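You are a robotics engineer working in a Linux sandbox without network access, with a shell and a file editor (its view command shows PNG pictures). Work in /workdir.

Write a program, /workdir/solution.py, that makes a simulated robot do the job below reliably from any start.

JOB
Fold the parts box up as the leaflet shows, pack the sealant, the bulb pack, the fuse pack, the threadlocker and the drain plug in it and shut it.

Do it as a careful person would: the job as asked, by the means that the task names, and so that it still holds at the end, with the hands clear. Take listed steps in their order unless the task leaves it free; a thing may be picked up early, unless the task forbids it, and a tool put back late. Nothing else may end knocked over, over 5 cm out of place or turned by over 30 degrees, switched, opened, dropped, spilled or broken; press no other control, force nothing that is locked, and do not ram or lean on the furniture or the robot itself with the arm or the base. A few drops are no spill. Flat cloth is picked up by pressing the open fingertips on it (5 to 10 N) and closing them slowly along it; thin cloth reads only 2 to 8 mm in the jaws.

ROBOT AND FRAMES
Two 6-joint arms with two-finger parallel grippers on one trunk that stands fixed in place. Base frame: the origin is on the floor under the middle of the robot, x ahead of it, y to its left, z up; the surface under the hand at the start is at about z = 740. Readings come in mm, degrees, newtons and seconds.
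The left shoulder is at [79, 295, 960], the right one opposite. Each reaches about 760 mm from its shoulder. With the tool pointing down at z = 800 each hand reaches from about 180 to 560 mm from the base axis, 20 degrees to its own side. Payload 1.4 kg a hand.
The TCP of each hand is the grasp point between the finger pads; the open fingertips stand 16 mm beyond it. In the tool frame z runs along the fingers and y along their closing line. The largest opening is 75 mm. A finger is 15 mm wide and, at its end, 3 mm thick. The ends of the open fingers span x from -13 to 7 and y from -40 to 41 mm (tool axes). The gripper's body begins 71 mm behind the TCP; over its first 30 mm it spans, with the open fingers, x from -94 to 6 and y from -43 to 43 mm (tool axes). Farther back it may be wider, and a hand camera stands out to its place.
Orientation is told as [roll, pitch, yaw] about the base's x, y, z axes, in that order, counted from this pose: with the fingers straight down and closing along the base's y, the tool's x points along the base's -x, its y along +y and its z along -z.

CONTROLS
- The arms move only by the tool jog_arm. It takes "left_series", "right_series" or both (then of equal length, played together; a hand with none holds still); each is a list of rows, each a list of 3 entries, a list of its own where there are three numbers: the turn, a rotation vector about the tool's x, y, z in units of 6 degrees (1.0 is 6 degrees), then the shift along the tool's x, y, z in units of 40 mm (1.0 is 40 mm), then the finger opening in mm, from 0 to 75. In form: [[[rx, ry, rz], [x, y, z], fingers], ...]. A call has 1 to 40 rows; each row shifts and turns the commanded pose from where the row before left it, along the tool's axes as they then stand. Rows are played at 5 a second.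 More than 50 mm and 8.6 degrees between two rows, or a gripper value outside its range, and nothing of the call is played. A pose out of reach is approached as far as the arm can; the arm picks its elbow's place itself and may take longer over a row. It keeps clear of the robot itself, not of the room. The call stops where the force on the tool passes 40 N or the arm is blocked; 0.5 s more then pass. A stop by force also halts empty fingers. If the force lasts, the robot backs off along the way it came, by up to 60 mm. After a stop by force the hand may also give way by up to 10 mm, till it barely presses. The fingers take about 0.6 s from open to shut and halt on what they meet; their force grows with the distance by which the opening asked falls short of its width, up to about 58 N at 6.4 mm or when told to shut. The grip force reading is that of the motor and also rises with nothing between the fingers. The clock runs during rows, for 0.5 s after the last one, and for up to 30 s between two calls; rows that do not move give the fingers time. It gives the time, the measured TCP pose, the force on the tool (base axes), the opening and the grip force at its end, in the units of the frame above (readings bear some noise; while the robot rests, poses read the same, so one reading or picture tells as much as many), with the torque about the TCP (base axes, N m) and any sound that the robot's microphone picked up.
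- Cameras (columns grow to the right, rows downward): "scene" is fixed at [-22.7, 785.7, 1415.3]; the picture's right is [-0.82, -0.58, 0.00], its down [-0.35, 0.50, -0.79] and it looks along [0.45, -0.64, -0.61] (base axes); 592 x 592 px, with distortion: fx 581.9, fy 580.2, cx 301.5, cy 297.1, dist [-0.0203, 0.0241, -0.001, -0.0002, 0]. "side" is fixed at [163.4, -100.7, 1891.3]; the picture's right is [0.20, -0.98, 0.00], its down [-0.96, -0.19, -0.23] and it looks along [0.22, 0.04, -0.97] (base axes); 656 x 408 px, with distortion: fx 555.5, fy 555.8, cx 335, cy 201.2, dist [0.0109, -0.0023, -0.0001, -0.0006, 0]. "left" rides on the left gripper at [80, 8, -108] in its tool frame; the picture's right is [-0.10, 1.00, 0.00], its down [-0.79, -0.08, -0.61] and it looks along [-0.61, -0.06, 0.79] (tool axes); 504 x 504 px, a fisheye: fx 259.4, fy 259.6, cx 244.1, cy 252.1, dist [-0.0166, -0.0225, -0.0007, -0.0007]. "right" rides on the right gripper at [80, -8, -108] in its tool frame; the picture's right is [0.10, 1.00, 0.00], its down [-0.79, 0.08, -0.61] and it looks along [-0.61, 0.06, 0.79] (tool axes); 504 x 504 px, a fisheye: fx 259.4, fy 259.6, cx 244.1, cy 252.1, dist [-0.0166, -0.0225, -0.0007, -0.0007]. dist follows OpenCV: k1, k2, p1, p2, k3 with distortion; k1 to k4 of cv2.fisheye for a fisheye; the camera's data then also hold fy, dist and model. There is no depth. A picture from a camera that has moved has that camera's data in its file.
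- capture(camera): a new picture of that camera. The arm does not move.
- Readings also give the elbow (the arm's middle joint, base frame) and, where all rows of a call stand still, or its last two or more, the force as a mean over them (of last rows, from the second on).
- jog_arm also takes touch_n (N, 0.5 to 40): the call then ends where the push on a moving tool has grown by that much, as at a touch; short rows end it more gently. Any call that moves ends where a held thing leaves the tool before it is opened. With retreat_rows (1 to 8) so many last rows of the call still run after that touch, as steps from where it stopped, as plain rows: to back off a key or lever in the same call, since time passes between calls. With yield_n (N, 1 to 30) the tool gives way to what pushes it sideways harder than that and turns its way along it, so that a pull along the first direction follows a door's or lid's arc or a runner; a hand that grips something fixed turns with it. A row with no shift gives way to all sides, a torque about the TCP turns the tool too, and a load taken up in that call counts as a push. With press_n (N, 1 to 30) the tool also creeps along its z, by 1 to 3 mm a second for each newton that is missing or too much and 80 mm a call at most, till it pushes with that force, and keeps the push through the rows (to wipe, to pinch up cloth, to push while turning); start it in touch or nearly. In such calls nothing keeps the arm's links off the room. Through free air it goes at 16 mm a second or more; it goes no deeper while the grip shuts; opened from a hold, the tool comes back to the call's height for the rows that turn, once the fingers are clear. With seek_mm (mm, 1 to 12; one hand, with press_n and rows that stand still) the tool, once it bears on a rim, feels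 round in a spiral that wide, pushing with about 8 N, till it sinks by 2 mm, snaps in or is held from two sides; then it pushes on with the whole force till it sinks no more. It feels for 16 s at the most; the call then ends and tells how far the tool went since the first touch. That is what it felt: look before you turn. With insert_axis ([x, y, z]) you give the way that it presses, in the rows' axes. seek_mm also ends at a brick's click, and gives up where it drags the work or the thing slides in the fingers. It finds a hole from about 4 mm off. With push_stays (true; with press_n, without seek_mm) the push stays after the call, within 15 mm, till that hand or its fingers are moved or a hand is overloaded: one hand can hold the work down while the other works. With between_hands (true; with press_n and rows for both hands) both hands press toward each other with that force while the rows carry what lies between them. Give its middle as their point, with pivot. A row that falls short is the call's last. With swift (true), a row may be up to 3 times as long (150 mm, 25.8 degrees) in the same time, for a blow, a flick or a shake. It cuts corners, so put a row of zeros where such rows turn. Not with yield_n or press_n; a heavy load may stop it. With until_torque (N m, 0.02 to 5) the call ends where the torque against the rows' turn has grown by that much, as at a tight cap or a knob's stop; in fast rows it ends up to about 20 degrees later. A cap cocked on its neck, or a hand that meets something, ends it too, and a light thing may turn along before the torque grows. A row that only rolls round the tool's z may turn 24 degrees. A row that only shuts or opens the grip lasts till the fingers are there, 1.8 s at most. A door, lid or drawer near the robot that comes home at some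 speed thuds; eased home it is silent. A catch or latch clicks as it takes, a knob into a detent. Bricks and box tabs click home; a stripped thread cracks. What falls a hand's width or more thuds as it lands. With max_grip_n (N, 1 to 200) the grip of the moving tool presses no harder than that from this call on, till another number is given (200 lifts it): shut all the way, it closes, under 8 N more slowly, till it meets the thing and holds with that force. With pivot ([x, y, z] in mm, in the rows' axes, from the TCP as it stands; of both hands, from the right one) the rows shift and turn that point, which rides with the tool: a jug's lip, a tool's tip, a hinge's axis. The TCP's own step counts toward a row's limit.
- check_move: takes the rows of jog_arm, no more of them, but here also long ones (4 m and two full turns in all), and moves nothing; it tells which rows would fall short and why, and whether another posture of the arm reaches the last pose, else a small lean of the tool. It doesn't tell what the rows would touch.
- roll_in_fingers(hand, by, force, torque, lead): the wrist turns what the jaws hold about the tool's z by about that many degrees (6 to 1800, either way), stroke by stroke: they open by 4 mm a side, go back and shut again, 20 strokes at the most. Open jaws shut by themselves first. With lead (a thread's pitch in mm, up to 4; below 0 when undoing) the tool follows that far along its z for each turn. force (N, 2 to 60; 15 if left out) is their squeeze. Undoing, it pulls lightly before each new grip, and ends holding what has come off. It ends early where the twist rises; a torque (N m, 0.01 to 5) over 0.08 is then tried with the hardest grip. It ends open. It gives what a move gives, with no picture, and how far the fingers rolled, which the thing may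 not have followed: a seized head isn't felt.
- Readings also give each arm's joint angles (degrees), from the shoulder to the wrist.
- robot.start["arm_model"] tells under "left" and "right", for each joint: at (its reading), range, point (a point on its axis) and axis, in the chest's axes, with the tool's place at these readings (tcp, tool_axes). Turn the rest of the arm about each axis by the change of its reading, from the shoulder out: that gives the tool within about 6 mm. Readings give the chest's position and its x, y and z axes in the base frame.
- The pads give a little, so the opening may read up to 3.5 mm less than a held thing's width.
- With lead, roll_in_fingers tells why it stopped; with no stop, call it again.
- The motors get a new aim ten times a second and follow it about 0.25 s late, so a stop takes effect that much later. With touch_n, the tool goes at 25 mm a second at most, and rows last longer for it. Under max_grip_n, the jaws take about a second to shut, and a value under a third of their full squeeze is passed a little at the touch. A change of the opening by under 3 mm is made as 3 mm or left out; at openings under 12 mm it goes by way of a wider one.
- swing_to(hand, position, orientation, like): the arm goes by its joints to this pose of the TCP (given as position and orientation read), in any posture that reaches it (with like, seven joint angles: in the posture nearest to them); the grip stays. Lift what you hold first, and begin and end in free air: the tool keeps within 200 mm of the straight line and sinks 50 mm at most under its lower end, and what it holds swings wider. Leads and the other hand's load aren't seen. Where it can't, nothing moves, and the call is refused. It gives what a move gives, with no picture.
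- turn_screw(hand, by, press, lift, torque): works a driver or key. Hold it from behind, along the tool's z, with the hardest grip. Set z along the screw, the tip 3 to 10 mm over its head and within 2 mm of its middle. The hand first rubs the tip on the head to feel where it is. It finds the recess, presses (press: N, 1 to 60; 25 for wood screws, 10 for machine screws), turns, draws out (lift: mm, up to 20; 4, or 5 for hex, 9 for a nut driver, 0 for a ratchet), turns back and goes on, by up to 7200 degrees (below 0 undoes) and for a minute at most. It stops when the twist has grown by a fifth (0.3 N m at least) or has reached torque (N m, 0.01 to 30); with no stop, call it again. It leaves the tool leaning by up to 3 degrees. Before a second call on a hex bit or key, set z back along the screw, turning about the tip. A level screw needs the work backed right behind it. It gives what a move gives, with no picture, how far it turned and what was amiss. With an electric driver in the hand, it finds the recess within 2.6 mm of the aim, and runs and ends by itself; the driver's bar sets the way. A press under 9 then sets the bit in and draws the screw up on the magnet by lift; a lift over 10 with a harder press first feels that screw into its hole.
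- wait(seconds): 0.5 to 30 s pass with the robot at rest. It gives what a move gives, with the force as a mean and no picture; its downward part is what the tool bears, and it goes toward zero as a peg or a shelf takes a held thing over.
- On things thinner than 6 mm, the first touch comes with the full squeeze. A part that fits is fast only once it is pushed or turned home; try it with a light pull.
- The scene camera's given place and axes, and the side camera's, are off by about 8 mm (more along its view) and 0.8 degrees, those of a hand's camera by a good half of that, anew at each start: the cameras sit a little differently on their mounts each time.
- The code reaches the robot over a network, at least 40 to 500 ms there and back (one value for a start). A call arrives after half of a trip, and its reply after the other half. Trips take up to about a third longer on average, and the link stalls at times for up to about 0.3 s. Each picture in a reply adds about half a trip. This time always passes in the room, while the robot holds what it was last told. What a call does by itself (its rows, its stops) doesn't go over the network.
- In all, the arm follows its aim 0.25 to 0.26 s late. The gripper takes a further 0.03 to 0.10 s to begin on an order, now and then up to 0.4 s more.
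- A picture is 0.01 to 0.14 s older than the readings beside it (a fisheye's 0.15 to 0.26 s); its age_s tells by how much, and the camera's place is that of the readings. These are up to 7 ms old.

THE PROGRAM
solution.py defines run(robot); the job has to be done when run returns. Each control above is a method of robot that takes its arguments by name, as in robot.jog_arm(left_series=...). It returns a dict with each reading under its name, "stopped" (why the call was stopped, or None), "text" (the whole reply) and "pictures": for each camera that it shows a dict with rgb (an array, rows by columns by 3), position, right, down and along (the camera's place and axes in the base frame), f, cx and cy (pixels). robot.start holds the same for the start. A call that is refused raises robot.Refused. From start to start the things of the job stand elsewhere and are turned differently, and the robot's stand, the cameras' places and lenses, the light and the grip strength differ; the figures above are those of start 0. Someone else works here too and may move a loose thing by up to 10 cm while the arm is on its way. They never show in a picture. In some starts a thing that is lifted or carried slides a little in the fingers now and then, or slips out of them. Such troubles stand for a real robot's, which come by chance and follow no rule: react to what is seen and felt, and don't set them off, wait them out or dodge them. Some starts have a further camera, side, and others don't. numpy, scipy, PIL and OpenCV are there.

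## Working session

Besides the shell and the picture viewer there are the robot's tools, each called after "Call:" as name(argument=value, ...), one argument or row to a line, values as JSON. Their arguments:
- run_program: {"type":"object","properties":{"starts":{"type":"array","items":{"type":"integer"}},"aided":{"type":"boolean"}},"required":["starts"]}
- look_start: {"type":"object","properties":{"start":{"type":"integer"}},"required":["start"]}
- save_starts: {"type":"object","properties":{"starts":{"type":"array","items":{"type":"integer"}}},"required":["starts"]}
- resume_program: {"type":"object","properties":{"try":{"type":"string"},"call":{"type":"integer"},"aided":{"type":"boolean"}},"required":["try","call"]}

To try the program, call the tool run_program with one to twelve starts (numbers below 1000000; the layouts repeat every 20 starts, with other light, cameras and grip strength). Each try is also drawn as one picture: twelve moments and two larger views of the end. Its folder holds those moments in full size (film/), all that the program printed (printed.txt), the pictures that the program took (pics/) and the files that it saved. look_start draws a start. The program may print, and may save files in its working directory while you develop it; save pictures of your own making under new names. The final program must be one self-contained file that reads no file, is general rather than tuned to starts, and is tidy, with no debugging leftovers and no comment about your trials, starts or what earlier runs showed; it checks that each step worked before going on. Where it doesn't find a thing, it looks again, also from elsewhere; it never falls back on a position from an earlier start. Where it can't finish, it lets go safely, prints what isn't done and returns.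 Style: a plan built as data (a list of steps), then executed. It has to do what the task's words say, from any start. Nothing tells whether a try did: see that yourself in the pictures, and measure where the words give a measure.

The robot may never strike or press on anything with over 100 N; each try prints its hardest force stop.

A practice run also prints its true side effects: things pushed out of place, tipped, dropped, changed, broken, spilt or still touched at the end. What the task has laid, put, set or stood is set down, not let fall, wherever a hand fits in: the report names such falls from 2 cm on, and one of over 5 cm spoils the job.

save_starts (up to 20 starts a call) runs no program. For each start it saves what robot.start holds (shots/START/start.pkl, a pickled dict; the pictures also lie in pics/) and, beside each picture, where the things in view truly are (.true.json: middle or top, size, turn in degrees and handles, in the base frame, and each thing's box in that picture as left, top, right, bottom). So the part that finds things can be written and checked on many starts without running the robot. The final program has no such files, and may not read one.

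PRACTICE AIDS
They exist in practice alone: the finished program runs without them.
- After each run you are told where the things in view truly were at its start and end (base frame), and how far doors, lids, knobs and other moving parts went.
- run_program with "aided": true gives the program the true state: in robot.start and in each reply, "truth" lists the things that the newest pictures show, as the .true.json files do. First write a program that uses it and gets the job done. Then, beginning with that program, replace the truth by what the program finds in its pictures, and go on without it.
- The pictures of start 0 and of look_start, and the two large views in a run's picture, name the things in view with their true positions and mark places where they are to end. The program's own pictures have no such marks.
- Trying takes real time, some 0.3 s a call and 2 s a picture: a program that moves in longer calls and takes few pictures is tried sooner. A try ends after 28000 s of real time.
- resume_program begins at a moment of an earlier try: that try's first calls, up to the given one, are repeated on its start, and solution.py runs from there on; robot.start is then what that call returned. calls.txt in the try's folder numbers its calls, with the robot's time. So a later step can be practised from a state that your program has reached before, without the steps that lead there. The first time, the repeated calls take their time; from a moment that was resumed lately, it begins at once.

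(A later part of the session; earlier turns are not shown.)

Call:
run_program(
  starts=[0,1,2,3],
  aided=true,
)

```text
start 0: the program ran to its end; ended at 909 s after 336 calls; force stops 0; side effects: none; picture: runs/067_start0/film.png
truly, at the start (base frame, mm): parts box middle [379.0, 64.0, 741.0], turned 3.0 degrees; sealant middle [486.0, -311.0, 751.0], turned 105.0 degrees; parts box inside top [379.0, 66.0, 743.0], turned 3.0 degrees; bulb pack middle [421.0, -202.0, 751.0], turned 12.0 degrees; fuse pack middle [570.0, -217.0, 749.0], turned -45.0 degrees; threadlocker middle [595.0, 478.0, 750.0], turned -70.0 degrees; drain plug middle [497.0, 384.0, 751.0], turned 11.0 degrees; parts box back wall middle [373.0, 172.0, 741.0], turned to -0.0 degrees (shut 90.0, open 0.0); parts box lid middle [367.0, 275.0, 741.0], turned to 0.0 degrees (shut 90.0, open 0.0); parts box left lid wing middle [250.0, 272.0, 741.0], turned to 0.0 degrees (shut 90.0, open 0.0); parts box left back ear middle [245.0, 164.0, 741.0], turned to 0.0 degrees (shut 90.0, open 0.0); parts box lid flap middle [362.0, 373.0, 741.0], turned to 0.0 degrees (shut 90.0, open 0.0); parts box right lid wing middle [484.0, 285.0, 741.0], turned to 0.0 degrees (shut 90.0, open 0.0); parts box right back ear middle [501.0, 179.0, 741.0], turned to 0.0 degrees (shut 90.0, open 0.0); parts box left side middle [251.0, 57.0, 741.0], turned to 0.0 degrees (shut 90.0, open 0.0); parts box right side middle [507.0, 71.0, 741.0], turned to 0.0 degrees (shut 90.0, open 0.0)
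truly, at the end (base frame, mm): parts box middle [429.0, -21.0, 742.0], turned 18.0 degrees; sealant middle [483.0, -382.0, 751.0], turned -180.0 degrees; parts box inside top [429.0, -19.0, 744.0], turned 18.0 degrees; bulb pack middle [332.0, -382.0, 751.0], turned 1.0 degrees; fuse pack middle [557.0, -455.0, 749.0], turned 1.0 degrees; threadlocker middle [595.0, 478.0, 750.0], turned -70.0 degrees; drain plug middle [498.0, 426.0, 751.0], turned 10.0 degrees; parts box lid flap middle [334.0, 270.0, 773.0], turned to 19.4 degrees (shut 90.0, open 0.0); parts box lid middle [363.0, 179.0, 752.0], turned to 9.5 degrees (shut 90.0, open 0.0); parts box right lid wing middle [473.0, 218.0, 759.0], turned to 18.0 degrees (shut 90.0, open 0.0); parts box left lid wing middle [252.0, 145.0, 759.0], turned to 17.6 degrees (shut 90.0, open 0.0); parts box left front ear middle [384.0, -115.0, 768.0], turned to 96.5 degrees (shut 90.0, open 0.0); parts box wall top middle [469.0, -140.0, 776.0], turned to 35.0 degrees (shut 90.0, open 0.0); parts box inner wall middle [462.0, -118.0, 769.0], turned to 132.0 degrees (shut 90.0, open 0.0); parts box front wall middle [462.0, -119.0, 757.0], turned to 36.5 degrees (shut 90.0, open 0.0); parts box back wall middle [395.0, 82.0, 742.0], turned to -2.1 degrees (shut 90.0, open 0.0)
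truly, parts that move: parts box back wall turns from 90 (shut) to 0 (open) degrees: -0 at the start, -3.8 to 9.4 on the way, -2.1 at the end; parts box lid turns from 90 (shut) to 0 (open) degrees: 0 at the start, 0 to 38.7 on the way, 9.5 at the end; parts box left lid wing turns from 90 (shut) to 0 (open) degrees: 0 at the start, 0 to 42.5 on the way, 17.6 at the end; parts box left back ear turns from 90 (shut) to 0 (open) degrees: 0 at the start, -71.7 to 156.1 on the way, 86.7 at the end; parts box lid flap turns from 90 (shut) to 0 (open) degrees: 0 at the start, 0 to 46.1 on the way, 19.4 at the end; parts box right lid wing turns from 90 (shut) to 0 (open) degrees: 0 at the start, 0 to 45.1 on the way, 18 at the end; parts box right back ear turns from 90 (shut) to 0 (open) degrees: 0 at the start, -73.8 to 155.6 on the way, 86.3 at the end; parts box left side turns from 90 (shut) to 0 (open) degrees: 0 at the start, 0 to 158.8 on the way, 89.5 at the end
fails [15, 15, 15, 15] left roll the inner wall over the ears t 909

start 1: the program ran to its end; ended at 945 s after 367 calls; force stops 1, the hardest at 44 N; side effects: none; picture: runs/067_start1/film.png
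truly, at the start (base frame, mm): parts box middle [320.0, -111.0, 741.0], turned 9.0 degrees; sealant middle [536.0, -402.0, 751.0], turned 80.0 degrees; parts box inside top [320.0, -110.0, 743.0], turned 9.0 degrees; bulb pack middle [217.0, -377.0, 751.0], turned 62.0 degrees; fuse pack middle [498.0, -258.0, 749.0], turned -137.0 degrees; threadlocker middle [394.0, 454.0, 750.0], turned 131.0 degrees; drain plug middle [405.0, 257.0, 751.0], turned -119.0 degrees; parts box lid middle [286.0, 97.0, 741.0], turned to 0.0 degrees (shut 90.0, open 0.0); parts box back wall middle [302.0, -5.0, 741.0], turned to -0.0 degrees (shut 90.0, open 0.0); parts box left lid wing middle [169.0, 81.0, 741.0], turned to 0.0 degrees (shut 90.0, open 0.0); parts box front wall middle [337.0, -218.0, 741.0], turned to -0.0 degrees (shut 90.0, open 0.0); parts box left back ear middle [176.0, -26.0, 741.0], turned to 0.0 degrees (shut 90.0, open 0.0); parts box lid flap middle [270.0, 194.0, 741.0], turned to 0.0 degrees (shut 90.0, open 0.0); parts box wall top middle [342.0, -248.0, 741.0], turned to -0.0 degrees (shut 90.0, open 0.0); parts box right lid wing middle [401.0, 119.0, 741.0], turned to 0.0 degrees (shut 90.0, open 0.0); parts box left front ear middle [211.0, -238.0, 741.0], turned to -0.0 degrees (shut 90.0, open 0.0)
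truly, at the end (base frame, mm): parts box middle [398.0, -37.0, 742.0], turned 4.0 degrees; sealant middle [536.0, -402.0, 751.0], turned 80.0 degrees; parts box inside top [398.0, -35.0, 743.0], turned 4.0 degrees; bulb pack middle [322.0, -396.0, 751.0], turned -28.0 degrees; fuse pack middle [451.0, -379.0, 749.0], turned 179.0 degrees; threadlocker middle [410.0, 458.0, 750.0], turned -179.0 degrees; drain plug middle [347.0, 412.0, 751.0], turned -26.0 degrees; parts box lid flap middle [376.0, 270.0, 759.0], turned to 18.6 degrees (shut 90.0, open 0.0); parts box wall top middle [407.0, -163.0, 775.0], turned to 34.8 degrees (shut 90.0, open 0.0); parts box lid middle [383.0, 173.0, 746.0], turned to 3.9 degrees (shut 90.0, open 0.0); parts box left lid wing middle [267.0, 168.0, 753.0], turned to 18.5 degrees (shut 90.0, open 0.0); parts box inner wall middle [406.0, -140.0, 769.0], turned to 130.2 degrees (shut 90.0, open 0.0); parts box left front ear middle [332.0, -117.0, 768.0], turned to 96.6 degrees (shut 90.0, open 0.0); parts box front wall middle [406.0, -140.0, 757.0], turned to 34.8 degrees (shut 90.0, open 0.0); parts box right lid wing middle [499.0, 185.0, 753.0], turned to 19.2 degrees (shut 90.0, open 0.0); parts box right front ear middle [476.0, -107.0, 768.0], turned to 96.7 degrees (shut 90.0, open 0.0)
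truly, parts that move: parts box lid turns from 90 (shut) to 0 (open) degrees: 0 at the start, -0.1 to 37 on the way, 3.9 at the end; parts box back wall turns from 90 (shut) to 0 (open) degrees: -0 at the start, -3.7 to 0.4 on the way, -0.7 at the end; parts box left lid wing turns from 90 (shut) to 0 (open) degrees: 0 at the start, 0 to 44.6 on the way, 18.5 at the end; parts box front wall turns from 90 (shut) to 0 (open) degrees: -0 at the start, -0.1 to 90.6 on the way, 34.8 at the end; parts box left back ear turns from 90 (shut) to 0 (open) degrees: 0 at the start, -70.7 to 154.9 on the way, 85.5 at the end; parts box lid flap turns from 90 (shut) to 0 (open) degrees: 0 at the start, 0 to 46 on the way, 18.6 at the end; parts box wall top turns from 90 (shut) to 0 (open) degrees: -0 at the start, -0 to 58.8 on the way, 34.8 at the end; parts box right lid wing turns from 90 (shut) to 0 (open) degrees: 0 at the start, 0 to 46.1 on the way, 19.2 at the end
fails [15, 15, 15, 15] left roll the inner wall over the ears t 945

start 2: the program ran to its end; ended at 824 s after 353 calls; force stops 1, the hardest at 40 N; side effects: none; picture: runs/067_start2/film.png
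truly, at the start (base frame, mm): parts box middle [470.0, -123.0, 741.0], turned 19.0 degrees; sealant middle [541.0, -396.0, 751.0], turned 0.0 degrees; parts box inside top [469.0, -122.0, 743.0], turned 19.0 degrees; bulb pack middle [395.0, -419.0, 751.0], turned 130.0 degrees; fuse pack middle [648.0, -480.0, 749.0], turned -171.0 degrees; threadlocker middle [433.0, 400.0, 750.0], turned 143.0 degrees; drain plug middle [523.0, 240.0, 751.0], turned -11.0 degrees; parts box lid flap middle [371.0, 170.0, 741.0], turned to 0.0 degrees (shut 90.0, open 0.0); parts box left front ear middle [383.0, -266.0, 741.0], turned to -0.0 degrees (shut 90.0, open 0.0); parts box lid middle [402.0, 77.0, 741.0], turned to 0.0 degrees (shut 90.0, open 0.0); parts box right lid wing middle [513.0, 118.0, 741.0], turned to 0.0 degrees (shut 90.0, open 0.0); parts box left lid wing middle [290.0, 43.0, 741.0], turned to 0.0 degrees (shut 90.0, open 0.0); parts box inner wall middle [523.0, -282.0, 741.0], turned to -0.0 degrees (shut 90.0, open 0.0)
truly, at the end (base frame, mm): parts box middle [386.0, -42.0, 742.0], turned 5.0 degrees; sealant middle [541.0, -396.0, 751.0], turned 0.0 degrees; parts box inside top [386.0, -40.0, 743.0], turned 5.0 degrees; bulb pack middle [395.0, -419.0, 751.0], turned 130.0 degrees; fuse pack middle [648.0, -480.0, 749.0], turned -171.0 degrees; threadlocker middle [405.0, 428.0, 750.0], turned 180.0 degrees; drain plug middle [526.0, 412.0, 751.0], turned -15.0 degrees; parts box lid flap middle [360.0, 265.0, 760.0], turned to 19.1 degrees (shut 90.0, open 0.0); parts box inner wall middle [396.0, -158.0, 795.0], turned to 78.9 degrees (shut 90.0, open 0.0); parts box wall top middle [397.0, -171.0, 772.0], turned to 15.9 degrees (shut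 90.0, open 0.0); parts box lid middle [368.0, 168.0, 746.0], turned to 3.6 degrees (shut 90.0, open 0.0); parts box left front ear middle [322.0, -128.0, 767.0], turned to 87.2 degrees (shut 90.0, open 0.0); parts box left lid wing middle [252.0, 161.0, 753.0], turned to 18.1 degrees (shut 90.0, open 0.0); parts box front wall middle [395.0, -146.0, 755.0], turned to 31.3 degrees (shut 90.0, open 0.0); parts box right lid wing middle [484.0, 181.0, 753.0], turned to 18.5 degrees (shut 90.0, open 0.0); parts box right front ear middle [465.0, -115.0, 767.0], turned to 87.3 degrees (shut 90.0, open 0.0)
truly, parts that move: parts box lid flap turns from 90 (shut) to 0 (open) degrees: 0 at the start, 0 to 45.9 on the way, 19.1 at the end; parts box left front ear turns from 90 (shut) to 0 (open) degrees: -0 at the start, -71.2 to 151.8 on the way, 87.2 at the end; parts box lid turns from 90 (shut) to 0 (open) degrees: 0 at the start, -0.1 to 33.9 on the way, 3.6 at the end; parts box right lid wing turns from 90 (shut) to 0 (open) degrees: 0 at the start, 0 to 45.8 on the way, 18.5 at the end; parts box left lid wing turns from 90 (shut) to 0 (open) degrees: 0 at the start, 0 to 44.1 on the way, 18.1 at the end; parts box inner wall turns from 90 (shut) to 0 (open) degrees: -0 at the start, -0 to 137.1 on the way, 78.9 at the end; parts box left side turns from 90 (shut) to 0 (open) degrees: 0 at the start, 0 to 158.6 on the way, 91.1 at the end; parts box wall top turns from 90 (shut) to 0 (open) degrees: -0 at the start, -1 to 58.5 on the way, 15.9 at the end
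fails [15, 15, 15, 15] left roll the inner wall over the ears t 824

start 3: the program ran to its end; ended at 912 s after 364 calls; force stops 0; side effects: none; picture: runs/067_start3/film.png
truly, at the start (base frame, mm): parts box middle [343.0, -167.0, 741.0], turned 3.0 degrees; sealant middle [563.0, -510.0, 751.0], turned 130.0 degrees; parts box inside top [343.0, -165.0, 743.0], turned 3.0 degrees; bulb pack middle [400.0, -453.0, 751.0], turned -69.0 degrees; fuse pack middle [684.0, -387.0, 749.0], turned 164.0 degrees; threadlocker middle [479.0, 202.0, 750.0], turned 177.0 degrees; drain plug middle [560.0, 269.0, 751.0], turned 148.0 degrees; parts box front wall middle [348.0, -275.0, 741.0], turned to -0.0 degrees (shut 90.0, open 0.0); parts box wall top middle [349.0, -305.0, 741.0], turned to -0.0 degrees (shut 90.0, open 0.0); parts box left front ear middle [220.0, -280.0, 741.0], turned to -0.0 degrees (shut 90.0, open 0.0); parts box inner wall middle [350.0, -334.0, 741.0], turned to -0.0 degrees (shut 90.0, open 0.0); parts box left side middle [215.0, -172.0, 741.0], turned to 0.0 degrees (shut 90.0, open 0.0); parts box right front ear middle [476.0, -269.0, 741.0], turned to -0.0 degrees (shut 90.0, open 0.0); parts box right side middle [471.0, -161.0, 741.0], turned to 0.0 degrees (shut 90.0, open 0.0); parts box lid flap middle [330.0, 143.0, 741.0], turned to 0.0 degrees (shut 90.0, open 0.0); parts box back wall middle [338.0, -59.0, 741.0], turned to -0.0 degrees (shut 90.0, open 0.0)
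truly, at the end (base frame, mm): parts box middle [377.0, -31.0, 742.0], turned -1.0 degrees; sealant middle [563.0, -510.0, 751.0], turned 130.0 degrees; parts box inside top [377.0, -30.0, 743.0], turned -1.0 degrees; bulb pack middle [400.0, -453.0, 751.0], turned -69.0 degrees; fuse pack middle [684.0, -387.0, 749.0], turned 164.0 degrees; threadlocker middle [435.0, 425.0, 750.0], turned 180.0 degrees; drain plug middle [555.0, 411.0, 751.0], turned 118.0 degrees; parts box lid flap middle [381.0, 277.0, 749.0], turned to 19.5 degrees (shut 90.0, open 0.0); parts box wall top middle [375.0, -147.0, 786.0], turned to 5.8 degrees (shut 90.0, open 0.0); parts box inner wall middle [375.0, -129.0, 806.0], turned to 82.3 degrees (shut 90.0, open 0.0); parts box left lid wing middle [263.0, 185.0, 748.0], turned to 18.2 degrees (shut 90.0, open 0.0); parts box lid middle [380.0, 180.0, 741.0], turned to 0.2 degrees (shut 90.0, open 0.0); parts box front wall middle [375.0, -129.0, 763.0], turned to 52.1 degrees (shut 90.0, open 0.0); parts box left front ear middle [303.0, -110.0, 768.0], turned to 87.2 degrees (shut 90.0, open 0.0); parts box right lid wing middle [496.0, 182.0, 748.0], turned to 18.3 degrees (shut 90.0, open 0.0); parts box right front ear middle [448.0, -112.0, 768.0], turned to 87.4 degrees (shut 90.0, open 0.0)
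truly, parts that move: parts box front wall turns from 90 (shut) to 0 (open) degrees: -0 at the start, -0.1 to 90.7 on the way, 52.1 at the end; parts box wall top turns from 90 (shut) to 0 (open) degrees: -0 at the start, -0.7 to 16.9 on the way, 5.8 at the end; parts box left front ear turns from 90 (shut) to 0 (open) degrees: -0 at the start, -72 to 151.5 on the way, 87.2 at the end; parts box inner wall turns from 90 (shut) to 0 (open) degrees: -0 at the start, -0 to 139.4 on the way, 82.3 at the end; parts box left side turns from 90 (shut) to 0 (open) degrees: 0 at the start, 0 to 159.8 on the way, 89.7 at the end; parts box right front ear turns from 90 (shut) to 0 (open) degrees: -0 at the start, -69 to 151.3 on the way, 87.4 at the end; parts box right side turns from 90 (shut) to 0 (open) degrees: 0 at the start, 0 to 159.1 on the way, 90 at the end; parts box lid flap turns from 90 (shut) to 0 (open) degrees: 0 at the start, 0 to 46.5 on the way, 19.5 at the end
fails [15, 15, 15, 15] left roll the inner wall over the ears t 912
```

```bash
cd /workdir/runs; for s in 0 1 2 3; do echo == $s; awk '/^\[15\]/{n++} n<2' 067_start$s/notes.txt | grep -E "^\[(1|2|14|15)\]|NO|STOP|!|FS9|NS9|FW" | cut -c1-130; done
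```

```text
== 0
[1] @42 t108 make room and bring the blank near [379, 63] 3
[2] @116 t291 break the crease of the inner wall [380, -31] 0
  #142 ok 133/0.95 FWi20(18)~6
  #168 ok 123/0.94 FS97(95) FFE-39(-40) FBE-39(-42)~3
  #212 ok 126/0.95 NS96(95) NFE-38(-39) NBE-40(-40)
[14] @266 t707 raise the front wall [384, -19] 0
  #278 ok 157/0.70 FW48(51) IW31(26)
[15] @278 t740 roll the inner wall over the ears [389, -17] 0
  #303 NO 69/0.45 e [-3, -8] FW60(45)~3 IW80(118)~14 lid0(11)
   STOP 304 go_to:1078 stopped in row 17 (right hand): the held thing left the tool; the commanded pose is now the measured one
  #307 NO 7/0.05 e [-47, -46] FW75(41)~15 IW92(180)~15 BW0(9) lid0(39)
   STOP 308 go_to:1078 stopped in row 12 (right hand): the held thing left the tool; the commanded pose is now the measured one
  #311 NO 21/0.12 e [-44, 22] FW67~8 IW93~15 lid0(5) NFE88(96)
  #311 NO 26/0.14 e [-8, 10] FW82~15 IW95~15 lid0(5) NFE88(96)
  #311 NO 194/0.85 e [3, 0] FW37 IW161~10 lid0(5) NFE88(96)
  ! After trying to roll the inner wall over the ears: the box does not look as it should.
== 1
[1] @42 t110 make room and bring the blank near [320, -113] 9
[2] @110 t275 break the crease of the inner wall [379, -43] 0
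  #137 ok 122/0.96 FWi25(19)~6
  #139 ok 82/0.87 e [-3, 0] FWi25(19)
  #145 ok 72/0.86 e [-4, 2] flap19(19)~4 FWi25(19)
  #147 ok 108/0.96 e [-2, -3] FWi25(19)
  #162 ok 124/0.92 FS96(95) FFE-39(-40) FBE-37(-41)~3
  #204 ok 127/0.98 NS95(94) NFE-39(-39) NBE-39(-39)
[14] @258 t698 raise the front wall [381, -28] -1
  #270 ok 184/0.77 FW48(51) IW31(25)
[15] @270 t731 roll the inner wall over the ears [384, -28] 0
  #296 NO 72/0.46 e [-3, -6] FW60(43) IW89(122)~13 lid0(12)
   STOP 297 go_to:1078 stopped in row 15 (right hand): the held thing left the tool; the commanded pose is now the measured one
  #300 NO 12/0.07 e [-42, -49] FW80(42)~15 IW80(180)~15 lid0(37)
   STOP 301 go_to:1078 stopped in row 12 (left hand): the force on the tool passed its limit at 44 N (the readings are from after 
  ! After trying to roll the inner wall over the ears: a move was cut short: stopped in row 12 (left hand): the force on the tool 
== 2
[1] @42 t98 make room and bring the blank near [470, -124] 19
[2] @89 t212 break the crease of the inner wall [380, -44] 1
  #117 ok 128/0.94 FWi23(19)~6
  #143 ok 108/0.93 e [3, -1] FS97(95) FFE-39(-40) FBE-36(-42)~5
  #185 ok 127/0.98 NS96(95) NFE-40(-40) NBE-39(-40)
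[14] @239 t602 raise the front wall [379, -39] 1
  #249 ok 173/0.83 FW47(48) IW27(26)
[15] @249 t627 roll the inner wall over the ears [380, -39] 0
  #276 NO 91/0.62 e [-4, 5] FW57(55) IW107(95)~13 lid0(6)
   STOP 277 go_to:1078 stopped in row 9 (right hand): the held thing left the tool; the commanded pose is now the measured one
  #280 ok 191/0.96 e [0, 3] FW51(52) IW74(76)
  #282 ok 199/0.97 e [0, 3] FW51(52) IW74(76)
== 3
[1] @42 t107 make room and bring the blank near [343, -167] 3
[2] @90 t237 break the crease of the inner wall [378, -47] 0
  #117 ok 132/0.98 FWi23(18)~6
  #142 ok 116/0.95 FS96(95) FFE-39(-39) FBE-38(-41)~4
  #183 ok 125/0.97 NS96(96) NFE-40(-41) NBE-42(-42)
[14] @237 t654 raise the front wall [376, -30] -1
  #249 ok 151/0.81 FW50(51) IW26(26)
[15] @249 t687 roll the inner wall over the ears [378, -30] -1
  #275 NO 95/0.62 e [-2, 7] FW60(63) IW60(83)~12
  #277 ok 194/0.98 e [-1, 3] FW50(52) IW82(83)
  #279 ok 192/0.96 e [-1, 3] FW50(52) IW82(83)
```

```bash
cd /workdir/dev; python lg.py 067_start0 287 303 | cut -c1-150;  python lg.py 067_start3 261 275 | cut -c1-150; ls ../runs | tail -50 | tr '\n' ' '; grep -l "click" ../runs/0[2-5]*/printed.txt; grep -n -A32 "def roll_front" p6_old.py
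```

```text
287 roll_front:1466 r 3 [  1.7 -48.8  78. ] [  2.  -81.5  47.7] miss [2, 1, 4] F [-3, -7, 5] w 44.6 0.3   
288 roll_front:1466 r 1 [  1.2 -48.5  77.3] [  1.3 -81.4  46.9] miss [1, 1, 4] F [4, -5, 5] w 44.8 2.9   
289 roll_front:1466 r 3 [  1.6 -45.1  66.7] [  1.6 -81.2  45.4] miss [2, 2, 2] F [-3, -5, 5] w 41.9 0.3   
290 roll_front:1466 r 3 [  1.9 -44.6  56.9] [  2.  -81.4  44.1] miss [2, 2, 2] F [-4, -6, 7] w 38.9 0.6   
291 roll_front:1466 r 3 [  2.  -46.6  45.2] [  2.1 -81.7  40.5] miss [2, 2, 0] F [-5, -5, 5] w 35.4 1.5   
292 roll_front:1466 r 2 [  2.4 -53.8  35.7] [  2.4 -82.4  34.2] miss [2, 0, 1] F [-4, -4, 6] w 28.6 1.9   
293 roll_front:1466 r 2 [  1.3 -60.9  27.1] [  1.3 -82.5  27.2] miss [1, 0, 0] F [-3, -2, 4] w 21.6 2.1   
294 roll_front:1467 r 7 [ -0.7 -48.5   2.5] [ -0.6 -88.    5.7] miss [-1, 3, -3] F [-5, -3, 4] w 39.7 2.9   
295 hook_tabs:1478 r 5 [ -0.7 -58.8   5.4] [ -0.8 -83.    7.5] miss [-1, -1, 1] F [-4, -6, 2] w 24.3 20.1   
296 hook_tabs:1479 r 5 [ -0.7 -74.4   5.5] [ -0.7 -83.3   6.2] miss [-1, -4, 0] F [0, -3, 3] w 8.9 57.9   
297 hook_tabs:1480 r 2 [ -0.4 -74.5   3. ] [ -0.4 -83.7   3.5] miss [0, -1, -5] F [5, 2, 2] w 9.2 14.0   
298 hook_tabs:1482 r 4 [ -0.9 -74.1   6.3] [ -0.9 -85.9   8.1] miss [-1, 0, -1] F [-3, -5, 7] w 11.9 11.6   
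299 hook_tabs:1482 r 3 [ -1.  -74.    5.8] [ -1.1 -89.4   9.3] miss [-1, 1, 0] F [-7, -9, 8] w 15.7 17.4   
300 hook_tabs:1482 r 3 [ -0.8 -74.3   6.6] [ -0.9 -92.6  12.5] miss [-1, 2, 2] F [-2, -6, 8] w 19.2 13.6   
301 hook_tabs:1483 r 6 [ -1.1 -49.4  11.2] [ -1.1 -99.9  11.4] miss [-1, 1, -3] F [3, 2, -1] w 50.5 0.4   
302 hook_tabs:1484 r 6 [ -1.4 -49.6  79.7] [ -1.5 -98.5  79.1] miss [-1, 1, -6] F [-2, 1, -4] w 48.9 50.4   
303 cap r true [387, -12] 0 est [383.7 -20.1 740.9] {'FW': 45, 'IW': 118, 'lid': 11, 'flap': 19, 'NFE': 88, 'FFE': 88, 'NWi': 18, 'FWi': 18}
261 roll_front:1466 r 3 [  0.6 -45.5  66.4] [  0.5 -81.2  44.6] miss [1, 2, 2] F [-1, -5, 3] w 41.8 0.1   
262 roll_front:1466 r 3 [  0.7 -44.5  55.9] [  0.5 -81.3  43.1] miss [1, 2, 1] F [-4, -5, 6] w 38.9 0.0   
263 roll_front:1466 r 3 [  0.8 -47.9  46.2] [  1.  -81.   41.9] miss [1, 1, 2] F [-4, -5, 6] w 33.4 2.2   
264 roll_front:1466 r 2 [  1.4 -54.4  34.7] [  1.5 -82.1  33.4] miss [1, 0, 0] F [-3, -3, 4] w 27.7 2.8   
265 roll_front:1466 r 2 [  1.7 -60.1  27.6] [  1.7 -82.1  27.5] miss [2, 0, 1] F [1, -1, 6] w 22.0 6.8   
266 roll_front:1467 r 7 [ -2.  -48.3   2.5] [ -1.7 -87.8   5.2] miss [-2, 3, -3] F [-4, -3, 5] w 39.6 2.1   
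267 hook_tabs:1478 r 5 [ -2.1 -48.2   3.5] [ -1.9 -86.2   5.9] miss [-2, 3, -1] F [-2, -3, 1] w 38.1 23.6   
268 hook_tabs:1479 r 5 [ -0.8 -50.3   3.2] [ -0.7 -87.3   4.9] miss [-1, 6, -2] F [4, 2, 1] w 37.0 45.1   
269 hook_tabs:1480 r 2 [ -0.3 -49.5   3.3] [ -0.1 -86.7   3.7] miss [0, 10, -5] F [4, 5, 0] w 37.2 10.8   
270 hook_tabs:1482 r 4 [ -2.1 -47.7   4.4] [ -1.9 -85.2   7.8] miss [-2, 14, -2] F [-1, -4, 6] w 37.6 13.0   
271 hook_tabs:1482 r 3 [ -1.5 -46.9   8.2] [ -1.5 -85.1  14.2] miss [-2, 17, 4] F [-3, -4, 9] w 38.7 12.1   
272 hook_tabs:1482 r 3 [ -1.4 -46.7  11.4] [ -1.4 -86.2  20.6] miss [-1, 19, 9] F [-4, -6, 11] w 40.5 14.9   
273 hook_tabs:1483 r 7 [ -2.6 -51.8  12.5] [  -2.3 -101.1   12.3] miss [-2, -1, -2] F [4, 3, 0] w 49.3 0.4   
274 hook_tabs:1484 r 6 [ -3.7 -52.2  82.8] [  -3.4 -101.5   82.5] miss [-4, -1, -2] F [-1, -1, -1] w 49.3 0.7   
275 cap r true [377, -30] -1 est [374.6 -22.9 740.2] {'IW': 83, 'lid': 4, 'FW': 63, 'flap': 20, 'NFE': 88, 'FFE': 88, 'NWi': 18, 'FWi': 18}
037_start0 038_start0 039_start0 040_start0 041_start0 042_start0 043_start0 044_start0 045_start0 046_start0 047_start0 048_start0 049_start0 050_start0 051_start0 052_start0 053_start0 054_start0 055_start0 056_start0 057_start0 058_start0 059_start0 060_start0 060_start1 060_start10 060_start14 060_start16 060_start17 060_start18 060_start2 060_start3 060_start4 060_start5 060_start9 061_start0 061_start1 061_start17 061_start2 062_start2 063_start2 064_start0 064_start1 064_start2 065_start2 066_start2 067_start0 067_start1 067_start2 067_start3 ../runs/049_start0/printed.txt
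162:    def roll_front(self, along=32):
163-        """One fingertip turns the inner wall down over the ears; then both fingers squeeze it home."""
164-        arm = self.front
165-
166-        def prongs(point, roll, opening, force=(0, 0), command=None):
167-            at = fingertip(1, opening)
168-            return self.way(hand_pose(point, 0, 0, roll, at), opening if command is None else command, (0, *force), at)
169-
170-        def pushing(facing):
171-            wall = np.interp(facing, (first, max(160, first + 50)), (rest, 91))
172-            roll, inward, down = (np.interp(facing, (140, 160, 180, 215, 245), values) for values in (
173-                (45, 42, 28, 5, 0), (3, 5, 5, 4, 2), (1, 2, 3, 4, 3)))
174-            point = self.on_inner_wall(wall, facing - wall, along + np.interp(facing, (200, 245), (0, 6)))
175-            outside = -83.5 - 48 * cos_sin(wall)[0] - 20 * (facing < 135)
176-            return prongs(point, roll, (point[1] - outside) / cos_sin(roll)[0], (inward, -down))
177-
178-        rest = self.box.angles["front wall"]
179-        first = rest + self.box.angles["wall top"] + self.box.angles["inner wall"]
180-        touch = self.on_inner_wall(rest, first - rest, along)
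181-        self.bench.travel(arm, prongs(touch + vec(0, -45, 25), 45, 50))
182-        self.bench.move(arm, prongs(touch + vec(0, -14, 2), 45, 50), step=15)
183-        trim = 0
184-        for facing in np.arange(245, first + 5, -17)[::-1]:
185-            trim = self.bench.hands.track(arm, [pushing(facing)], trim=trim, step=6, times=2, within=4)
186-            self.peek(arm, round(facing), round(arm.miss(pushing(facing)), 1))
187-        self.bench.move(arm, prongs((0, -55, 20), 0, 36, (-1, -3)), prongs((0, -52, 12), -3, 38, (0, -3)),
188-                        prongs((0, -51, 5), -5, 40, (0, -5)), step=4, still=1)
189-
190-    def hook_tabs(self):
191-        """Squeezes the inner wall upright at its foot, then rolls the hand, which shears the tabs down into their slots."""
192-        arm = self.front
193-
194-        def squeezing(roll, opening, down, height=7, command=0):
```

```bash
cd /workdir; cat > dev/ex2.py <<'E'
from dj import *
def peek(job,tag,cams=('scene',)):
    tap=job.bench.hands.robot;g={}
    for c in cams:
        r=tap.capture(camera=c);g.update({t['name'][10:]:t['now'] for t in r['truth'] if 'now' in t})
    a=job.folder.front;f=apply(inverse(job.bench.box.pose)@a.pose,[fingertip(1,a.width),fingertip(-1,a.width)])
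    note(tag,{short(TN.get(n,n)):r1(v) for n,v in g.items() if n in('wall top','inner wall','front wall')},f[0,1:].round(1),f[1,1:].round(1),'w',a.width,'F',r1(a.force))
def rolled(job,along=32,last=245):
    self=job.folder;arm=self.front
    def prongs(point, roll, opening, force=(0, 0)):
        at = fingertip(1, opening)
        return self.way(hand_pose(point, 0, 0, roll, at), opening, (0, *force), at)
    def pushing(facing):
        wall = np.interp(facing, (first, max(160, first + 50)), (rest, 91))
        roll, inward, down = (np.interp(facing, (140, 160, 180, 215, 245), values) for values in ((45, 42, 28, 5, 0), (3, 5, 5, 4, 2), (1, 2, 3, 4, 3)))
        point = self.on_inner_wall(wall, facing - wall, along + np.interp(facing, (200, 245), (0, 6)))
        outside = -83.5 - 48 * cos_sin(wall)[0] - 20 * (facing < 135)
        return prongs(point, roll, min(75, (point[1] - outside) / cos_sin(roll)[0]), (inward, -down))
    rest = self.box.angles["front wall"];first = rest + self.box.angles["inner wall"]
    touch = self.on_inner_wall(rest, first - rest, along)
    self.bench.approach(arm, lambda: prongs(touch + vec(0, -45, 25), 45, 50))
    self.bench.move(arm, prongs(touch + vec(0, -14, 2), 45, 50), step=15)
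    self.hands.track(arm, map(pushing, np.arange(last, first + 5, -17)[::-1]), step=6, times=2, within=4)
    return prongs
def squeezing(self,roll, opening, down, height=7, command=0):
    at = fingertip(-1, opening)
    pose = about(vec(0, -83, 53), X, min(0, roll + 5)) @ hand_pose((0, -83, height), 0, 0, max(roll, -5), at)
    return self.way(pose, command, (0, 0, -down), at)
E
cat > solution.py <<'E'
import sys; sys.path.insert(0,'/workdir/dev')
from ex2 import *
def plan(job):
    F=job.folder;a=F.front;mv=lambda *w,**k:job.bench.move(a,*w,**k);P=lambda t:peek(job,t,('scene','left'))
    prongs=rolled(job);P('245')
    mv(prongs((0,-61,12),0,22,(0,-7)),step=4,still=1);P('down')
    mv(squeezing(F,0,10,4,12),still=4,max_grip_n=200);P('squeezed')
    mv(squeezing(F,-3,10,12,12),still=1,max_grip_n=20);P('g20')
    for roll in (-10,-15,-20,-25):
        mv(squeezing(F,roll,10-0.6*(roll+5),20,12),rotation=3,still=1);P(roll)
    mv(squeezing(F,-20,19,0,12),squeezing(F,-5,10,0,12));P('back')
    mv(squeezing(F,0,10,0,12,30),still=2,max_grip_n=200);P('open')
def run(robot): dev_run(robot,resume=('067_start3',249),plan=plan,finish=False);print('\n'.join(NOTES))
E
```

```text
(no output)
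```

Call:
resume_program(
  try="067_start3",
  call=249,
  aided=true,
)

```text
start 3: the program ran to its end; ended at 734 s after 45 calls; force stops 0; side effects: kit box inner is still touched; kit box lid is still touched; picture: runs/068_start3/film.png
truly, at the start (base frame, mm): parts box middle [343.0, -167.0, 741.0], turned 3.0 degrees; sealant middle [563.0, -510.0, 751.0], turned 130.0 degrees; parts box inside top [343.0, -165.0, 743.0], turned 3.0 degrees; bulb pack middle [400.0, -453.0, 751.0], turned -69.0 degrees; fuse pack middle [684.0, -387.0, 749.0], turned 164.0 degrees; threadlocker middle [479.0, 202.0, 750.0], turned 177.0 degrees; drain plug middle [560.0, 269.0, 751.0], turned 148.0 degrees; parts box front wall middle [348.0, -275.0, 741.0], turned to -0.0 degrees (shut 90.0, open 0.0); parts box wall top middle [349.0, -305.0, 741.0], turned to -0.0 degrees (shut 90.0, open 0.0); parts box left front ear middle [220.0, -280.0, 741.0], turned to -0.0 degrees (shut 90.0, open 0.0); parts box inner wall middle [350.0, -334.0, 741.0], turned to -0.0 degrees (shut 90.0, open 0.0); parts box left side middle [215.0, -172.0, 741.0], turned to 0.0 degrees (shut 90.0, open 0.0); parts box right front ear middle [476.0, -269.0, 741.0], turned to -0.0 degrees (shut 90.0, open 0.0); parts box right side middle [471.0, -161.0, 741.0], turned to 0.0 degrees (shut 90.0, open 0.0); parts box lid flap middle [330.0, 143.0, 741.0], turned to 0.0 degrees (shut 90.0, open 0.0); parts box back wall middle [338.0, -59.0, 741.0], turned to -0.0 degrees (shut 90.0, open 0.0)
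truly, at the end (base frame, mm): parts box middle [377.0, -31.0, 742.0], turned -1.0 degrees; sealant middle [563.0, -510.0, 751.0], turned 130.0 degrees; parts box inside top [377.0, -29.0, 743.0], turned -1.0 degrees; bulb pack middle [400.0, -453.0, 751.0], turned -69.0 degrees; fuse pack middle [684.0, -387.0, 749.0], turned 164.0 degrees; threadlocker middle [435.0, 425.0, 750.0], turned 180.0 degrees; drain plug middle [555.0, 411.0, 751.0], turned 118.0 degrees; parts box inner wall middle [376.0, -98.0, 776.0], turned to 109.6 degrees (shut 90.0, open 0.0); parts box front wall middle [376.0, -113.0, 768.0], turned to 88.2 degrees (shut 90.0, open 0.0); parts box wall top middle [376.0, -112.0, 797.0], turned to 45.0 degrees (shut 90.0, open 0.0); parts box lid middle [380.0, 180.0, 741.0], turned to 0.0 degrees (shut 90.0, open 0.0); parts box lid flap middle [381.0, 278.0, 749.0], turned to 19.6 degrees (shut 90.0, open 0.0); parts box left front ear middle [304.0, -108.0, 768.0], turned to 89.5 degrees (shut 90.0, open 0.0); parts box right front ear middle [447.0, -110.0, 767.0], turned to 89.5 degrees (shut 90.0, open 0.0); parts box left lid wing middle [263.0, 185.0, 748.0], turned to 18.2 degrees (shut 90.0, open 0.0); parts box left side middle [276.0, -30.0, 768.0], turned to 90.7 degrees (shut 90.0, open 0.0)
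truly, parts that move: parts box front wall turns from 90 (shut) to 0 (open) degrees: -0 at the start, -0.1 to 90.6 on the way, 88.2 at the end; parts box wall top turns from 90 (shut) to 0 (open) degrees: -0 at the start, -0 to 60.1 on the way, 45 at the end; parts box left front ear turns from 90 (shut) to 0 (open) degrees: -0 at the start, -72 to 151.5 on the way, 89.5 at the end; parts box inner wall turns from 90 (shut) to 0 (open) degrees: -0 at the start, -0 to 138.5 on the way, 109.6 at the end; parts box left side turns from 90 (shut) to 0 (open) degrees: 0 at the start, 0 to 159.8 on the way, 90.7 at the end; parts box right front ear turns from 90 (shut) to 0 (open) degrees: -0 at the start, -69 to 151.3 on the way, 89.5 at the end; parts box right side turns from 90 (shut) to 0 (open) degrees: 0 at the start, 0 to 159.1 on the way, 91.9 at the end; parts box lid flap turns from 90 (shut) to 0 (open) degrees: 0 at the start, 0 to 46.5 on the way, 19.6 at the end
fails [] left None t 734
245 {'IW': 138, 'WT': 15, 'FW': 90} [-61.   27.2] [-82.3  27.3] w 21.3 F [4, -1, 10]
down {'IW': 136, 'FW': 90, 'WT': 21} [-62.2  21.2] [-83.8  21.2] w 21.6 F [1, 0, 13]
squeezed {'IW': 122, 'FW': 91, 'WT': 57} [-73.8  18.6] [-82.4  18.5] w 8.6 F [0, 1, 6]
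g20 {'IW': 121, 'FW': 90, 'WT': 58} [-74.3  17.3] [-83.1  17.6] w 8.8 F [-4, -5, 17]
-10 {'IW': 120, 'FW': 90, 'WT': 60} [-73.8  15.7] [-84.9  17.1] w 11.2 F [-2, -7, 23]
-15 {'IW': 120, 'FW': 90, 'WT': 60} [-73.5  14.4] [-87.9  17.6] w 14.7 F [-3, -5, 23]
-20 {'IW': 120, 'FW': 90, 'WT': 60} [-73.5  12.6] [-90.5  17.8] w 17.8 F [-3, -7, 22]
-25 {'IW': 119, 'FW': 90, 'WT': 60} [-72.9  10.8] [-93.1  19. ] w 21.8 F [-3, -5, 22]
back {'IW': 121, 'FW': 90, 'WT': 58} [-74.   15.1] [-83.9  15.9] w 9.9 F [5, 2, 2]
open {'IW': 110, 'FW': 88, 'WT': 45} [-56.1  10.8] [-85.8   9.9] w 29.7 F [2, 3, 0]
```

```bash
cd /workdir; sed -n 190,222p dev/p6_old.py; for r in 045 046 047 048 049; do echo == $r; tail -n 14 runs/${r}_start0/printed.txt | cut -c1-170; done
```

```text
    def hook_tabs(self):
        """Squeezes the inner wall upright at its foot, then rolls the hand, which shears the tabs down into their slots."""
        arm = self.front

        def squeezing(roll, opening, down, height=7, command=0):
            at = fingertip(-1, opening)
            pose = about(vec(0, -83, 53), X, min(0, roll + 5)) @ hand_pose((0, -83, height), 0, 0, max(roll, -5), at)
            return self.way(pose, command, (0, 0, -down), at)

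        self.peek(arm)
        self.bench.move(arm, squeezing(-5, 26, 3), still=4, max_grip_n=25)
        self.peek(arm)
        self.bench.move(arm, squeezing(-5, 16, 2), still=4, max_grip_n=200)
        self.peek(arm)
        self.bench.move(arm, squeezing(-3, 10, 4, 9), still=1, max_grip_n=12)
        for roll in (-10, -15, -20):
            self.bench.move(arm, squeezing(roll, 10 - 0.6 * (roll + 5), 7, 9), rotation=3, still=1)
            self.peek(arm, roll)
        self.bench.move(arm, squeezing(-20, 25, 0, 11, 34), squeezing(0, 15, 0, 14, 50), max_grip_n=200)
        self.peek(arm)
        self.raise_hand(arm, 85)

    def press_tabs(self, x=0, press=24):
        """Presses on the wall's top until the tabs click home."""
        arm = self.front

        def on_top(z, force=0):
            return self.way(hand_pose((x, -78, z), 90), 20, (0, 0, -force))

        self.bench.travel(arm, on_top(85))
        self.bench.move(arm, on_top(60), step=10)
        self.bench.move(arm, on_top(55), on_top(55, press), step=4, still=2)
        self.bench.move(arm, on_top(55), on_top(80), step=12)
== 045
  pk 2 0 [-0.36, -0.1, -0.02] [ -0.8 -81.4  23.1] [ 1.8  3.8 30. ] 8.1 #176 {'WT': 58, 'IW': 121, 'FW': 90, 'lid': 2, 'flap': 19, 'FFE': 90, 'NFE': 90, 'NWi': 18, 'FWi': 
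  pk -3 -3 [0.71, -0.41, -0.02] [  0.1 -80.6  22.6] [-2.9 -0.5 27.9] 8.4 #178 {'WT': 59, 'lid': 0}
  pk -9 -8 [1.52, -0.49, 0.03] [ -0.2 -80.5  22.2] [-2.1 -1.9 28.2] 10.3 #180 {'IW': 120}
  pk -15 -14 [1.75, -0.35, 0.08] [  0.1 -81.6  22.1] [-2.2 -1.2 27.8] 12.7 #182 {'WT': 61}
  pk 35 [ -0.3 -81.9  22.1] [ 2.2  2.3 27. ] 9.7 #184 {}
  pk 22 [  0.9 -80.8  22.6] [ 0.6  1.  25.7] 9.7 #186 {}
  pk 14 [  1.2 -80.    6.8] [ 1.   0.4 15.9] 10.0 #188 {}
  pk [  0.7 -77.   24.6] [-0.4  1.8 -2.6] 45.1 #190 {'FW': 88, 'IW': 109, 'lid': 4, 'WT': 46}
#191 {} [374. -60.] 0
== 046
  pk [  0.2 -67.7   4.2] [-2.8  0.2  2.4] 38.6 #176 {'IW': 50, 'FW': 89, 'WT': 97, 'flap': 19, 'FFE': 90, 'NFE': 90, 'NWi': 18, 'FS': 90} [374. -60.] 0
  pk 25 [ -0.1 -70.6   5. ] [-1.3 -2.1  0.7] 25.4 #178 {'IW': 79, 'FW': 90, 'WT': 85, 'FWi': 17}
  pk 200 [ -0.1 -78.4   7.1] [3.5 0.2 2. ] 8.6 #180 {'IW': 112, 'WT': 68}
  pk 0 [  0.6 -79.    3.6] [ 5.3  2.8 -2.8] 8.4 #182 {'IW': 113, 'lid': 1, 'WT': 67}
  pk 6 [  0.1 -78.7   2.2] [ 4.3  5.7 -3.5] 8.6 #184 {'IW': 114, 'lid': 8, 'WT': 66}
  pk 12 [ -0.7 -78.1   2.4] [ 4.7  8.5 -3.8] 9.2 #186 {'IW': 116, 'lid': 11, 'WT': 64}
  pk [  0.7 -73.5  12. ] [-4.4 -0.5  1.2] 30.2 #188 {'IW': 91, 'FW': 88, 'WT': 66, 'lid': 2}
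== 047
  pk 20 -5 [  0.8 -79.6   3.8] [3.1 1.6 0.9] 9.2 #181 {'FW': 90, 'IW': 111, 'WT': 69, 'FFE': 90, 'flap': 19, 'NFE': 90, 'NWi': 18, 'FWi': 17} [374. -60.] 0
  pk 10 -5 [  0.7 -79.4   2.8] [4.8 1.7 0.9] 9.5 #183 {}
  pk 6 -5 [  0.4 -79.4   2.9] [ 2.3  1.4 -0.6] 9.7 #185 {}
  pk 12 -11 [  0.2 -79.2  10.6] [-3.6 -3.7  5.2] 11.3 #187 {'IW': 107, 'WT': 74}
  pk [ -0.4 -79.2   7.8] [ 4.3  1.8 -0.9] 30.2 #189 {'IW': 104, 'WT': 75}
  pk [ -1.  -79.4  59.1] [0.6 0.4 2.4] 20.2 #193 {'WT': 76, 'IW': 103}
  pk 10 [ -4.1 -79.5  53. ] [ 1.3  0.5 12. ] 20.2 #195 {'WT': 81, 'IW': 98}
  pk 20 [ -4.8 -79.3  51.5] [ 0.4  0.3 20.5] 20.2 #197 {'WT': 88, 'IW': 92}
  pk 30 [ -8.5 -81.2  47. ] [-0.8 -0.3 27.6] 20.2 #199 {}
  pk [ -0.1 -80.1  74.3] [-1.2 -0.5 -1.6] 20.2 #201 {}
== 048
#13 {} [375. -11.] 1
#15 {} [373. -25.] 0
#17 {} [372. -30.] 0
#19 {}
#27 {'IW': 14, 'WT': 7} [374. -21.] 0
TROUBLE the right arm does not reach [503. -80. 791.]
== 049
#107 {'NBE': 87, 'NS': 92}
#121 {'FFE': 87}
#130 {'NFE': 86}
#139 {'IW': 18, 'FW': 49, 'NFE': 87}
  pk [  0.2 -67.1   1.7] [-3.2 -1.8  5.1] 39.2 #158 {'IW': 50, 'FW': 88, 'WT': 96, 'FFE': 90, 'NFE': 90}
  pk [  0.1 -69.6   4.3] [ 0.9 -0.3 -0.4] 27.0 #160 {'IW': 75, 'FW': 90, 'WT': 87}
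  pk [  0.3 -76.7   6.4] [ 3.6 -0.2  3. ] 8.9 #162 {'IW': 112, 'WT': 68}
  pk -10 [  0.7 -77.9   4.6] [-3.9 -5.7  5.9] 11.9 #165 {'IW': 104, 'WT': 76}
  pk -15 [  1.1 -79.3   6.9] [-3.6 -6.9  8.3] 14.9 #167 {}
  pk -20 [  1.2 -80.9   8.5] [-4.2 -6.7  8.7] 18.6 #169 {}
  pk [ -0.8 -75.6  11.4] [ 4.7  2.3 -2.1] 50.5 #171 {'IW': 102, 'WT': 77}
#173 {} [373. -31.] -1
   SOUND 176 click, click
#178 {'WT': 89, 'IW': 90}
```

```bash
cd /workdir; cat >> dev/ex2.py <<'E'
def peek2(job,tag,cam='left'):
    tap=job.bench.hands.robot;r=tap.capture(camera=cam);g={t['name'][10:]:t for t in r['truth'] if 'now' in t}
    T=Box(job.bench.box.pose);truth_into(T,r['truth'])
    a=job.folder.front;f=apply(inverse(T.pose)@a.pose,[fingertip(1,a.width),fingertip(-1,a.width)])
    note(tag,{short(n):r1(g[n]['now']) for n in('front wall','wall top','inner wall') if n in g},'box',T.pose[:2,3].round(1),f[0,1:].round(1),f[1,1:].round(1),'w',a.width,'F',r1(a.force))
def crack_iw(job,behind=16,press=27,grip=17,inward=.14,stops=(6,12,18,27,39,54),pitch=15,along=-20,tilt=3.5):
    self=job.folder;arm=self.front;name='inner wall';yaw=0
    panel = PANELS[name];out, axis = panel.outward, fold_axis(name);span = panel.length + behind
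    inner = -np.sign(rz(yaw)[:, 1] @ out);point = panel.hinge + abs(axis) * along - behind * out + Z * (CARD / 2 - 1)
    def rolled(by, opening, height=0, force=0, command=None):
        at = fingertip(inner, opening) + vec(6 * (pitch > 0), 0, 0)
        pose = about(point, axis, by - tilt) @ hand_pose(point, yaw, pitch, at=at)
        return self.way(shifted(pose, Z * height), opening if command is None else command, -force * (Z + inward * out), at)
    wide, tight = min(75, span + 7), span - 3
    self.bench.approach(arm, lambda: rolled(6, wide, 35))
    self.bench.move(arm, rolled(6, wide, 9), step=20)
    self.bench.move(arm, rolled(4, wide), rolled(0, wide, force=press), step=4);peek2(job,'press')
    self.bench.move(arm, rolled(0, tight, force=press, command=0), still=4, max_grip_n=grip);peek2(job,'grip');last=0
    for angle in stops:
        self.bench.move(arm, *(rolled(by, tight, force=press, command=0) for by in np.arange(last+3, angle + 1, 3)), step=12);last=angle;peek2(job,angle)
    self.bench.move(arm, rolled(angle, tight, force=press, command=wide), rolled(angle, wide), rolled(angle - 10, wide, 50),step=15, still=2, max_grip_n=200);peek2(job,'end')
E
cat > solution.py <<'E'
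import sys; sys.path.insert(0,'/workdir/dev')
from ex2 import *
def plan(job):
    job.bench.go_to(job.folder.back,380,90,130,-90,40,0)
    crack_iw(job)
def run(robot): dev_run(robot,resume=('067_start3',90),plan=plan,finish=False);print('\n'.join(NOTES))
E
```

```text
(no output)
```

Call:
resume_program(
  try="067_start3",
  call=90,
  aided=true,
)

```text
start 3: the program ran to its end; ended at 270 s after 22 calls; force stops 0; side effects: none; picture: runs/069_start3/film.png
truly, at the start (base frame, mm): parts box middle [343.0, -167.0, 741.0], turned 3.0 degrees; sealant middle [563.0, -510.0, 751.0], turned 130.0 degrees; parts box inside top [343.0, -165.0, 743.0], turned 3.0 degrees; bulb pack middle [400.0, -453.0, 751.0], turned -69.0 degrees; fuse pack middle [684.0, -387.0, 749.0], turned 164.0 degrees; threadlocker middle [479.0, 202.0, 750.0], turned 177.0 degrees; drain plug middle [560.0, 269.0, 751.0], turned 148.0 degrees; parts box front wall middle [348.0, -275.0, 741.0], turned to -0.0 degrees (shut 90.0, open 0.0); parts box wall top middle [349.0, -305.0, 741.0], turned to -0.0 degrees (shut 90.0, open 0.0); parts box left front ear middle [220.0, -280.0, 741.0], turned to -0.0 degrees (shut 90.0, open 0.0); parts box inner wall middle [350.0, -334.0, 741.0], turned to -0.0 degrees (shut 90.0, open 0.0); parts box left side middle [215.0, -172.0, 741.0], turned to 0.0 degrees (shut 90.0, open 0.0); parts box right front ear middle [476.0, -269.0, 741.0], turned to -0.0 degrees (shut 90.0, open 0.0); parts box right side middle [471.0, -161.0, 741.0], turned to 0.0 degrees (shut 90.0, open 0.0); parts box lid flap middle [330.0, 143.0, 741.0], turned to 0.0 degrees (shut 90.0, open 0.0); parts box back wall middle [338.0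, -59.0, 741.0], turned to -0.0 degrees (shut 90.0, open 0.0)
truly, at the end (base frame, mm): parts box middle [383.0, -30.0, 742.0], turned -1.0 degrees; sealant middle [563.0, -510.0, 751.0], turned 130.0 degrees; parts box inside top [383.0, -28.0, 743.0], turned -1.0 degrees; bulb pack middle [400.0, -453.0, 751.0], turned -69.0 degrees; fuse pack middle [684.0, -387.0, 749.0], turned 164.0 degrees; threadlocker middle [435.0, 425.0, 750.0], turned 180.0 degrees; drain plug middle [555.0, 411.0, 751.0], turned 118.0 degrees; parts box inner wall middle [380.0, -195.0, 753.0], turned to 23.5 degrees (shut 90.0, open 0.0); parts box wall top middle [381.0, -168.0, 742.0], turned to 0.6 degrees (shut 90.0, open 0.0); parts box front wall middle [381.0, -138.0, 742.0], turned to 0.3 degrees (shut 90.0, open 0.0); parts box left front ear middle [253.0, -136.0, 742.0], turned to -0.0 degrees (shut 90.0, open 0.0); parts box back wall middle [384.0, 78.0, 742.0], turned to 0.1 degrees (shut 90.0, open 0.0); parts box lid middle [385.0, 181.0, 742.0], turned to -0.2 degrees (shut 90.0, open 0.0); parts box right front ear middle [509.0, -139.0, 742.0], turned to -0.0 degrees (shut 90.0, open 0.0); parts box left back ear middle [256.0, 79.0, 742.0], turned to 1.0 degrees (shut 90.0, open 0.0); parts box right back ear middle [512.0, 76.0, 742.0], turned to 0.7 degrees (shut 90.0, open 0.0)
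truly, parts that move: parts box front wall turns from 90 (shut) to 0 (open) degrees: -0 at the start, -0.1 to 0.3 on the way, 0.3 at the end; parts box wall top turns from 90 (shut) to 0 (open) degrees: -0 at the start, -0 to 14.7 on the way, 0.6 at the end; parts box left front ear turns from 90 (shut) to 0 (open) degrees: -0 at the start, -0 to -0 on the way, -0 at the end; parts box inner wall turns from 90 (shut) to 0 (open) degrees: -0 at the start, -0 to 53 on the way, 23.5 at the end; parts box left side turns from 90 (shut) to 0 (open) degrees: 0 at the start, 0 to 0 on the way, 0 at the end; parts box right front ear turns from 90 (shut) to 0 (open) degrees: -0 at the start, -0 to -0 on the way, -0 at the end; parts box right side turns from 90 (shut) to 0 (open) degrees: 0 at the start, 0 to 0 on the way, 0 at the end; parts box lid flap turns from 90 (shut) to 0 (open) degrees: 0 at the start, 0 to 0 on the way, -0 at the end
fails [] left None t 269
press {'FW': 0, 'WT': 0, 'IW': 0} box [380. -47.] [-127.5   -0.7] [-200.9   -2.6] w 73.5 F [1, 3, 29]
grip {'FW': 0, 'WT': 0, 'IW': 0} box [379. -49.] [-125.    -0.1] [-192.5   -2.1] w 67.5 F [-1, -4, 27]
6 {'FW': 0, 'WT': 3, 'IW': 3} box [379. -49.] [-124.3    0.9] [-191.5    3.9] w 67.3 F [-1, -6, 27]
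12 {'FW': 0, 'WT': 7, 'IW': 7} box [379. -49.] [-123.4    1.2] [-189.5   11.3] w 66.9 F [-2, -6, 27]
18 {'FW': 0, 'WT': 11, 'IW': 11} box [379. -49.] [-122.6    1.5] [-186.7   18.2] w 66.2 F [-2, -5, 28]
27 {'FW': 0, 'WT': 14, 'IW': 19} box [379. -49.] [-122.1    2.1] [-180.9   27.9] w 64.2 F [-1, -5, 26]
39 {'FW': 0, 'WT': 10, 'IW': 33} box [379. -48.] [-133.8    2.2] [-175.4   33.6] w 52.1 F [3, -4, 23]
54 {'FW': 0, 'WT': 3, 'IW': 53} box [379. -45.] [-137.7    2.8] [-166.6   40. ] w 47.1 F [-2, -9, 23]
end {'FW': 0, 'WT': 1, 'IW': 24} box [383. -30.] [-142.9   50.9] [-198.9   98.8] w 73.7 F [2, 3, -1]
```

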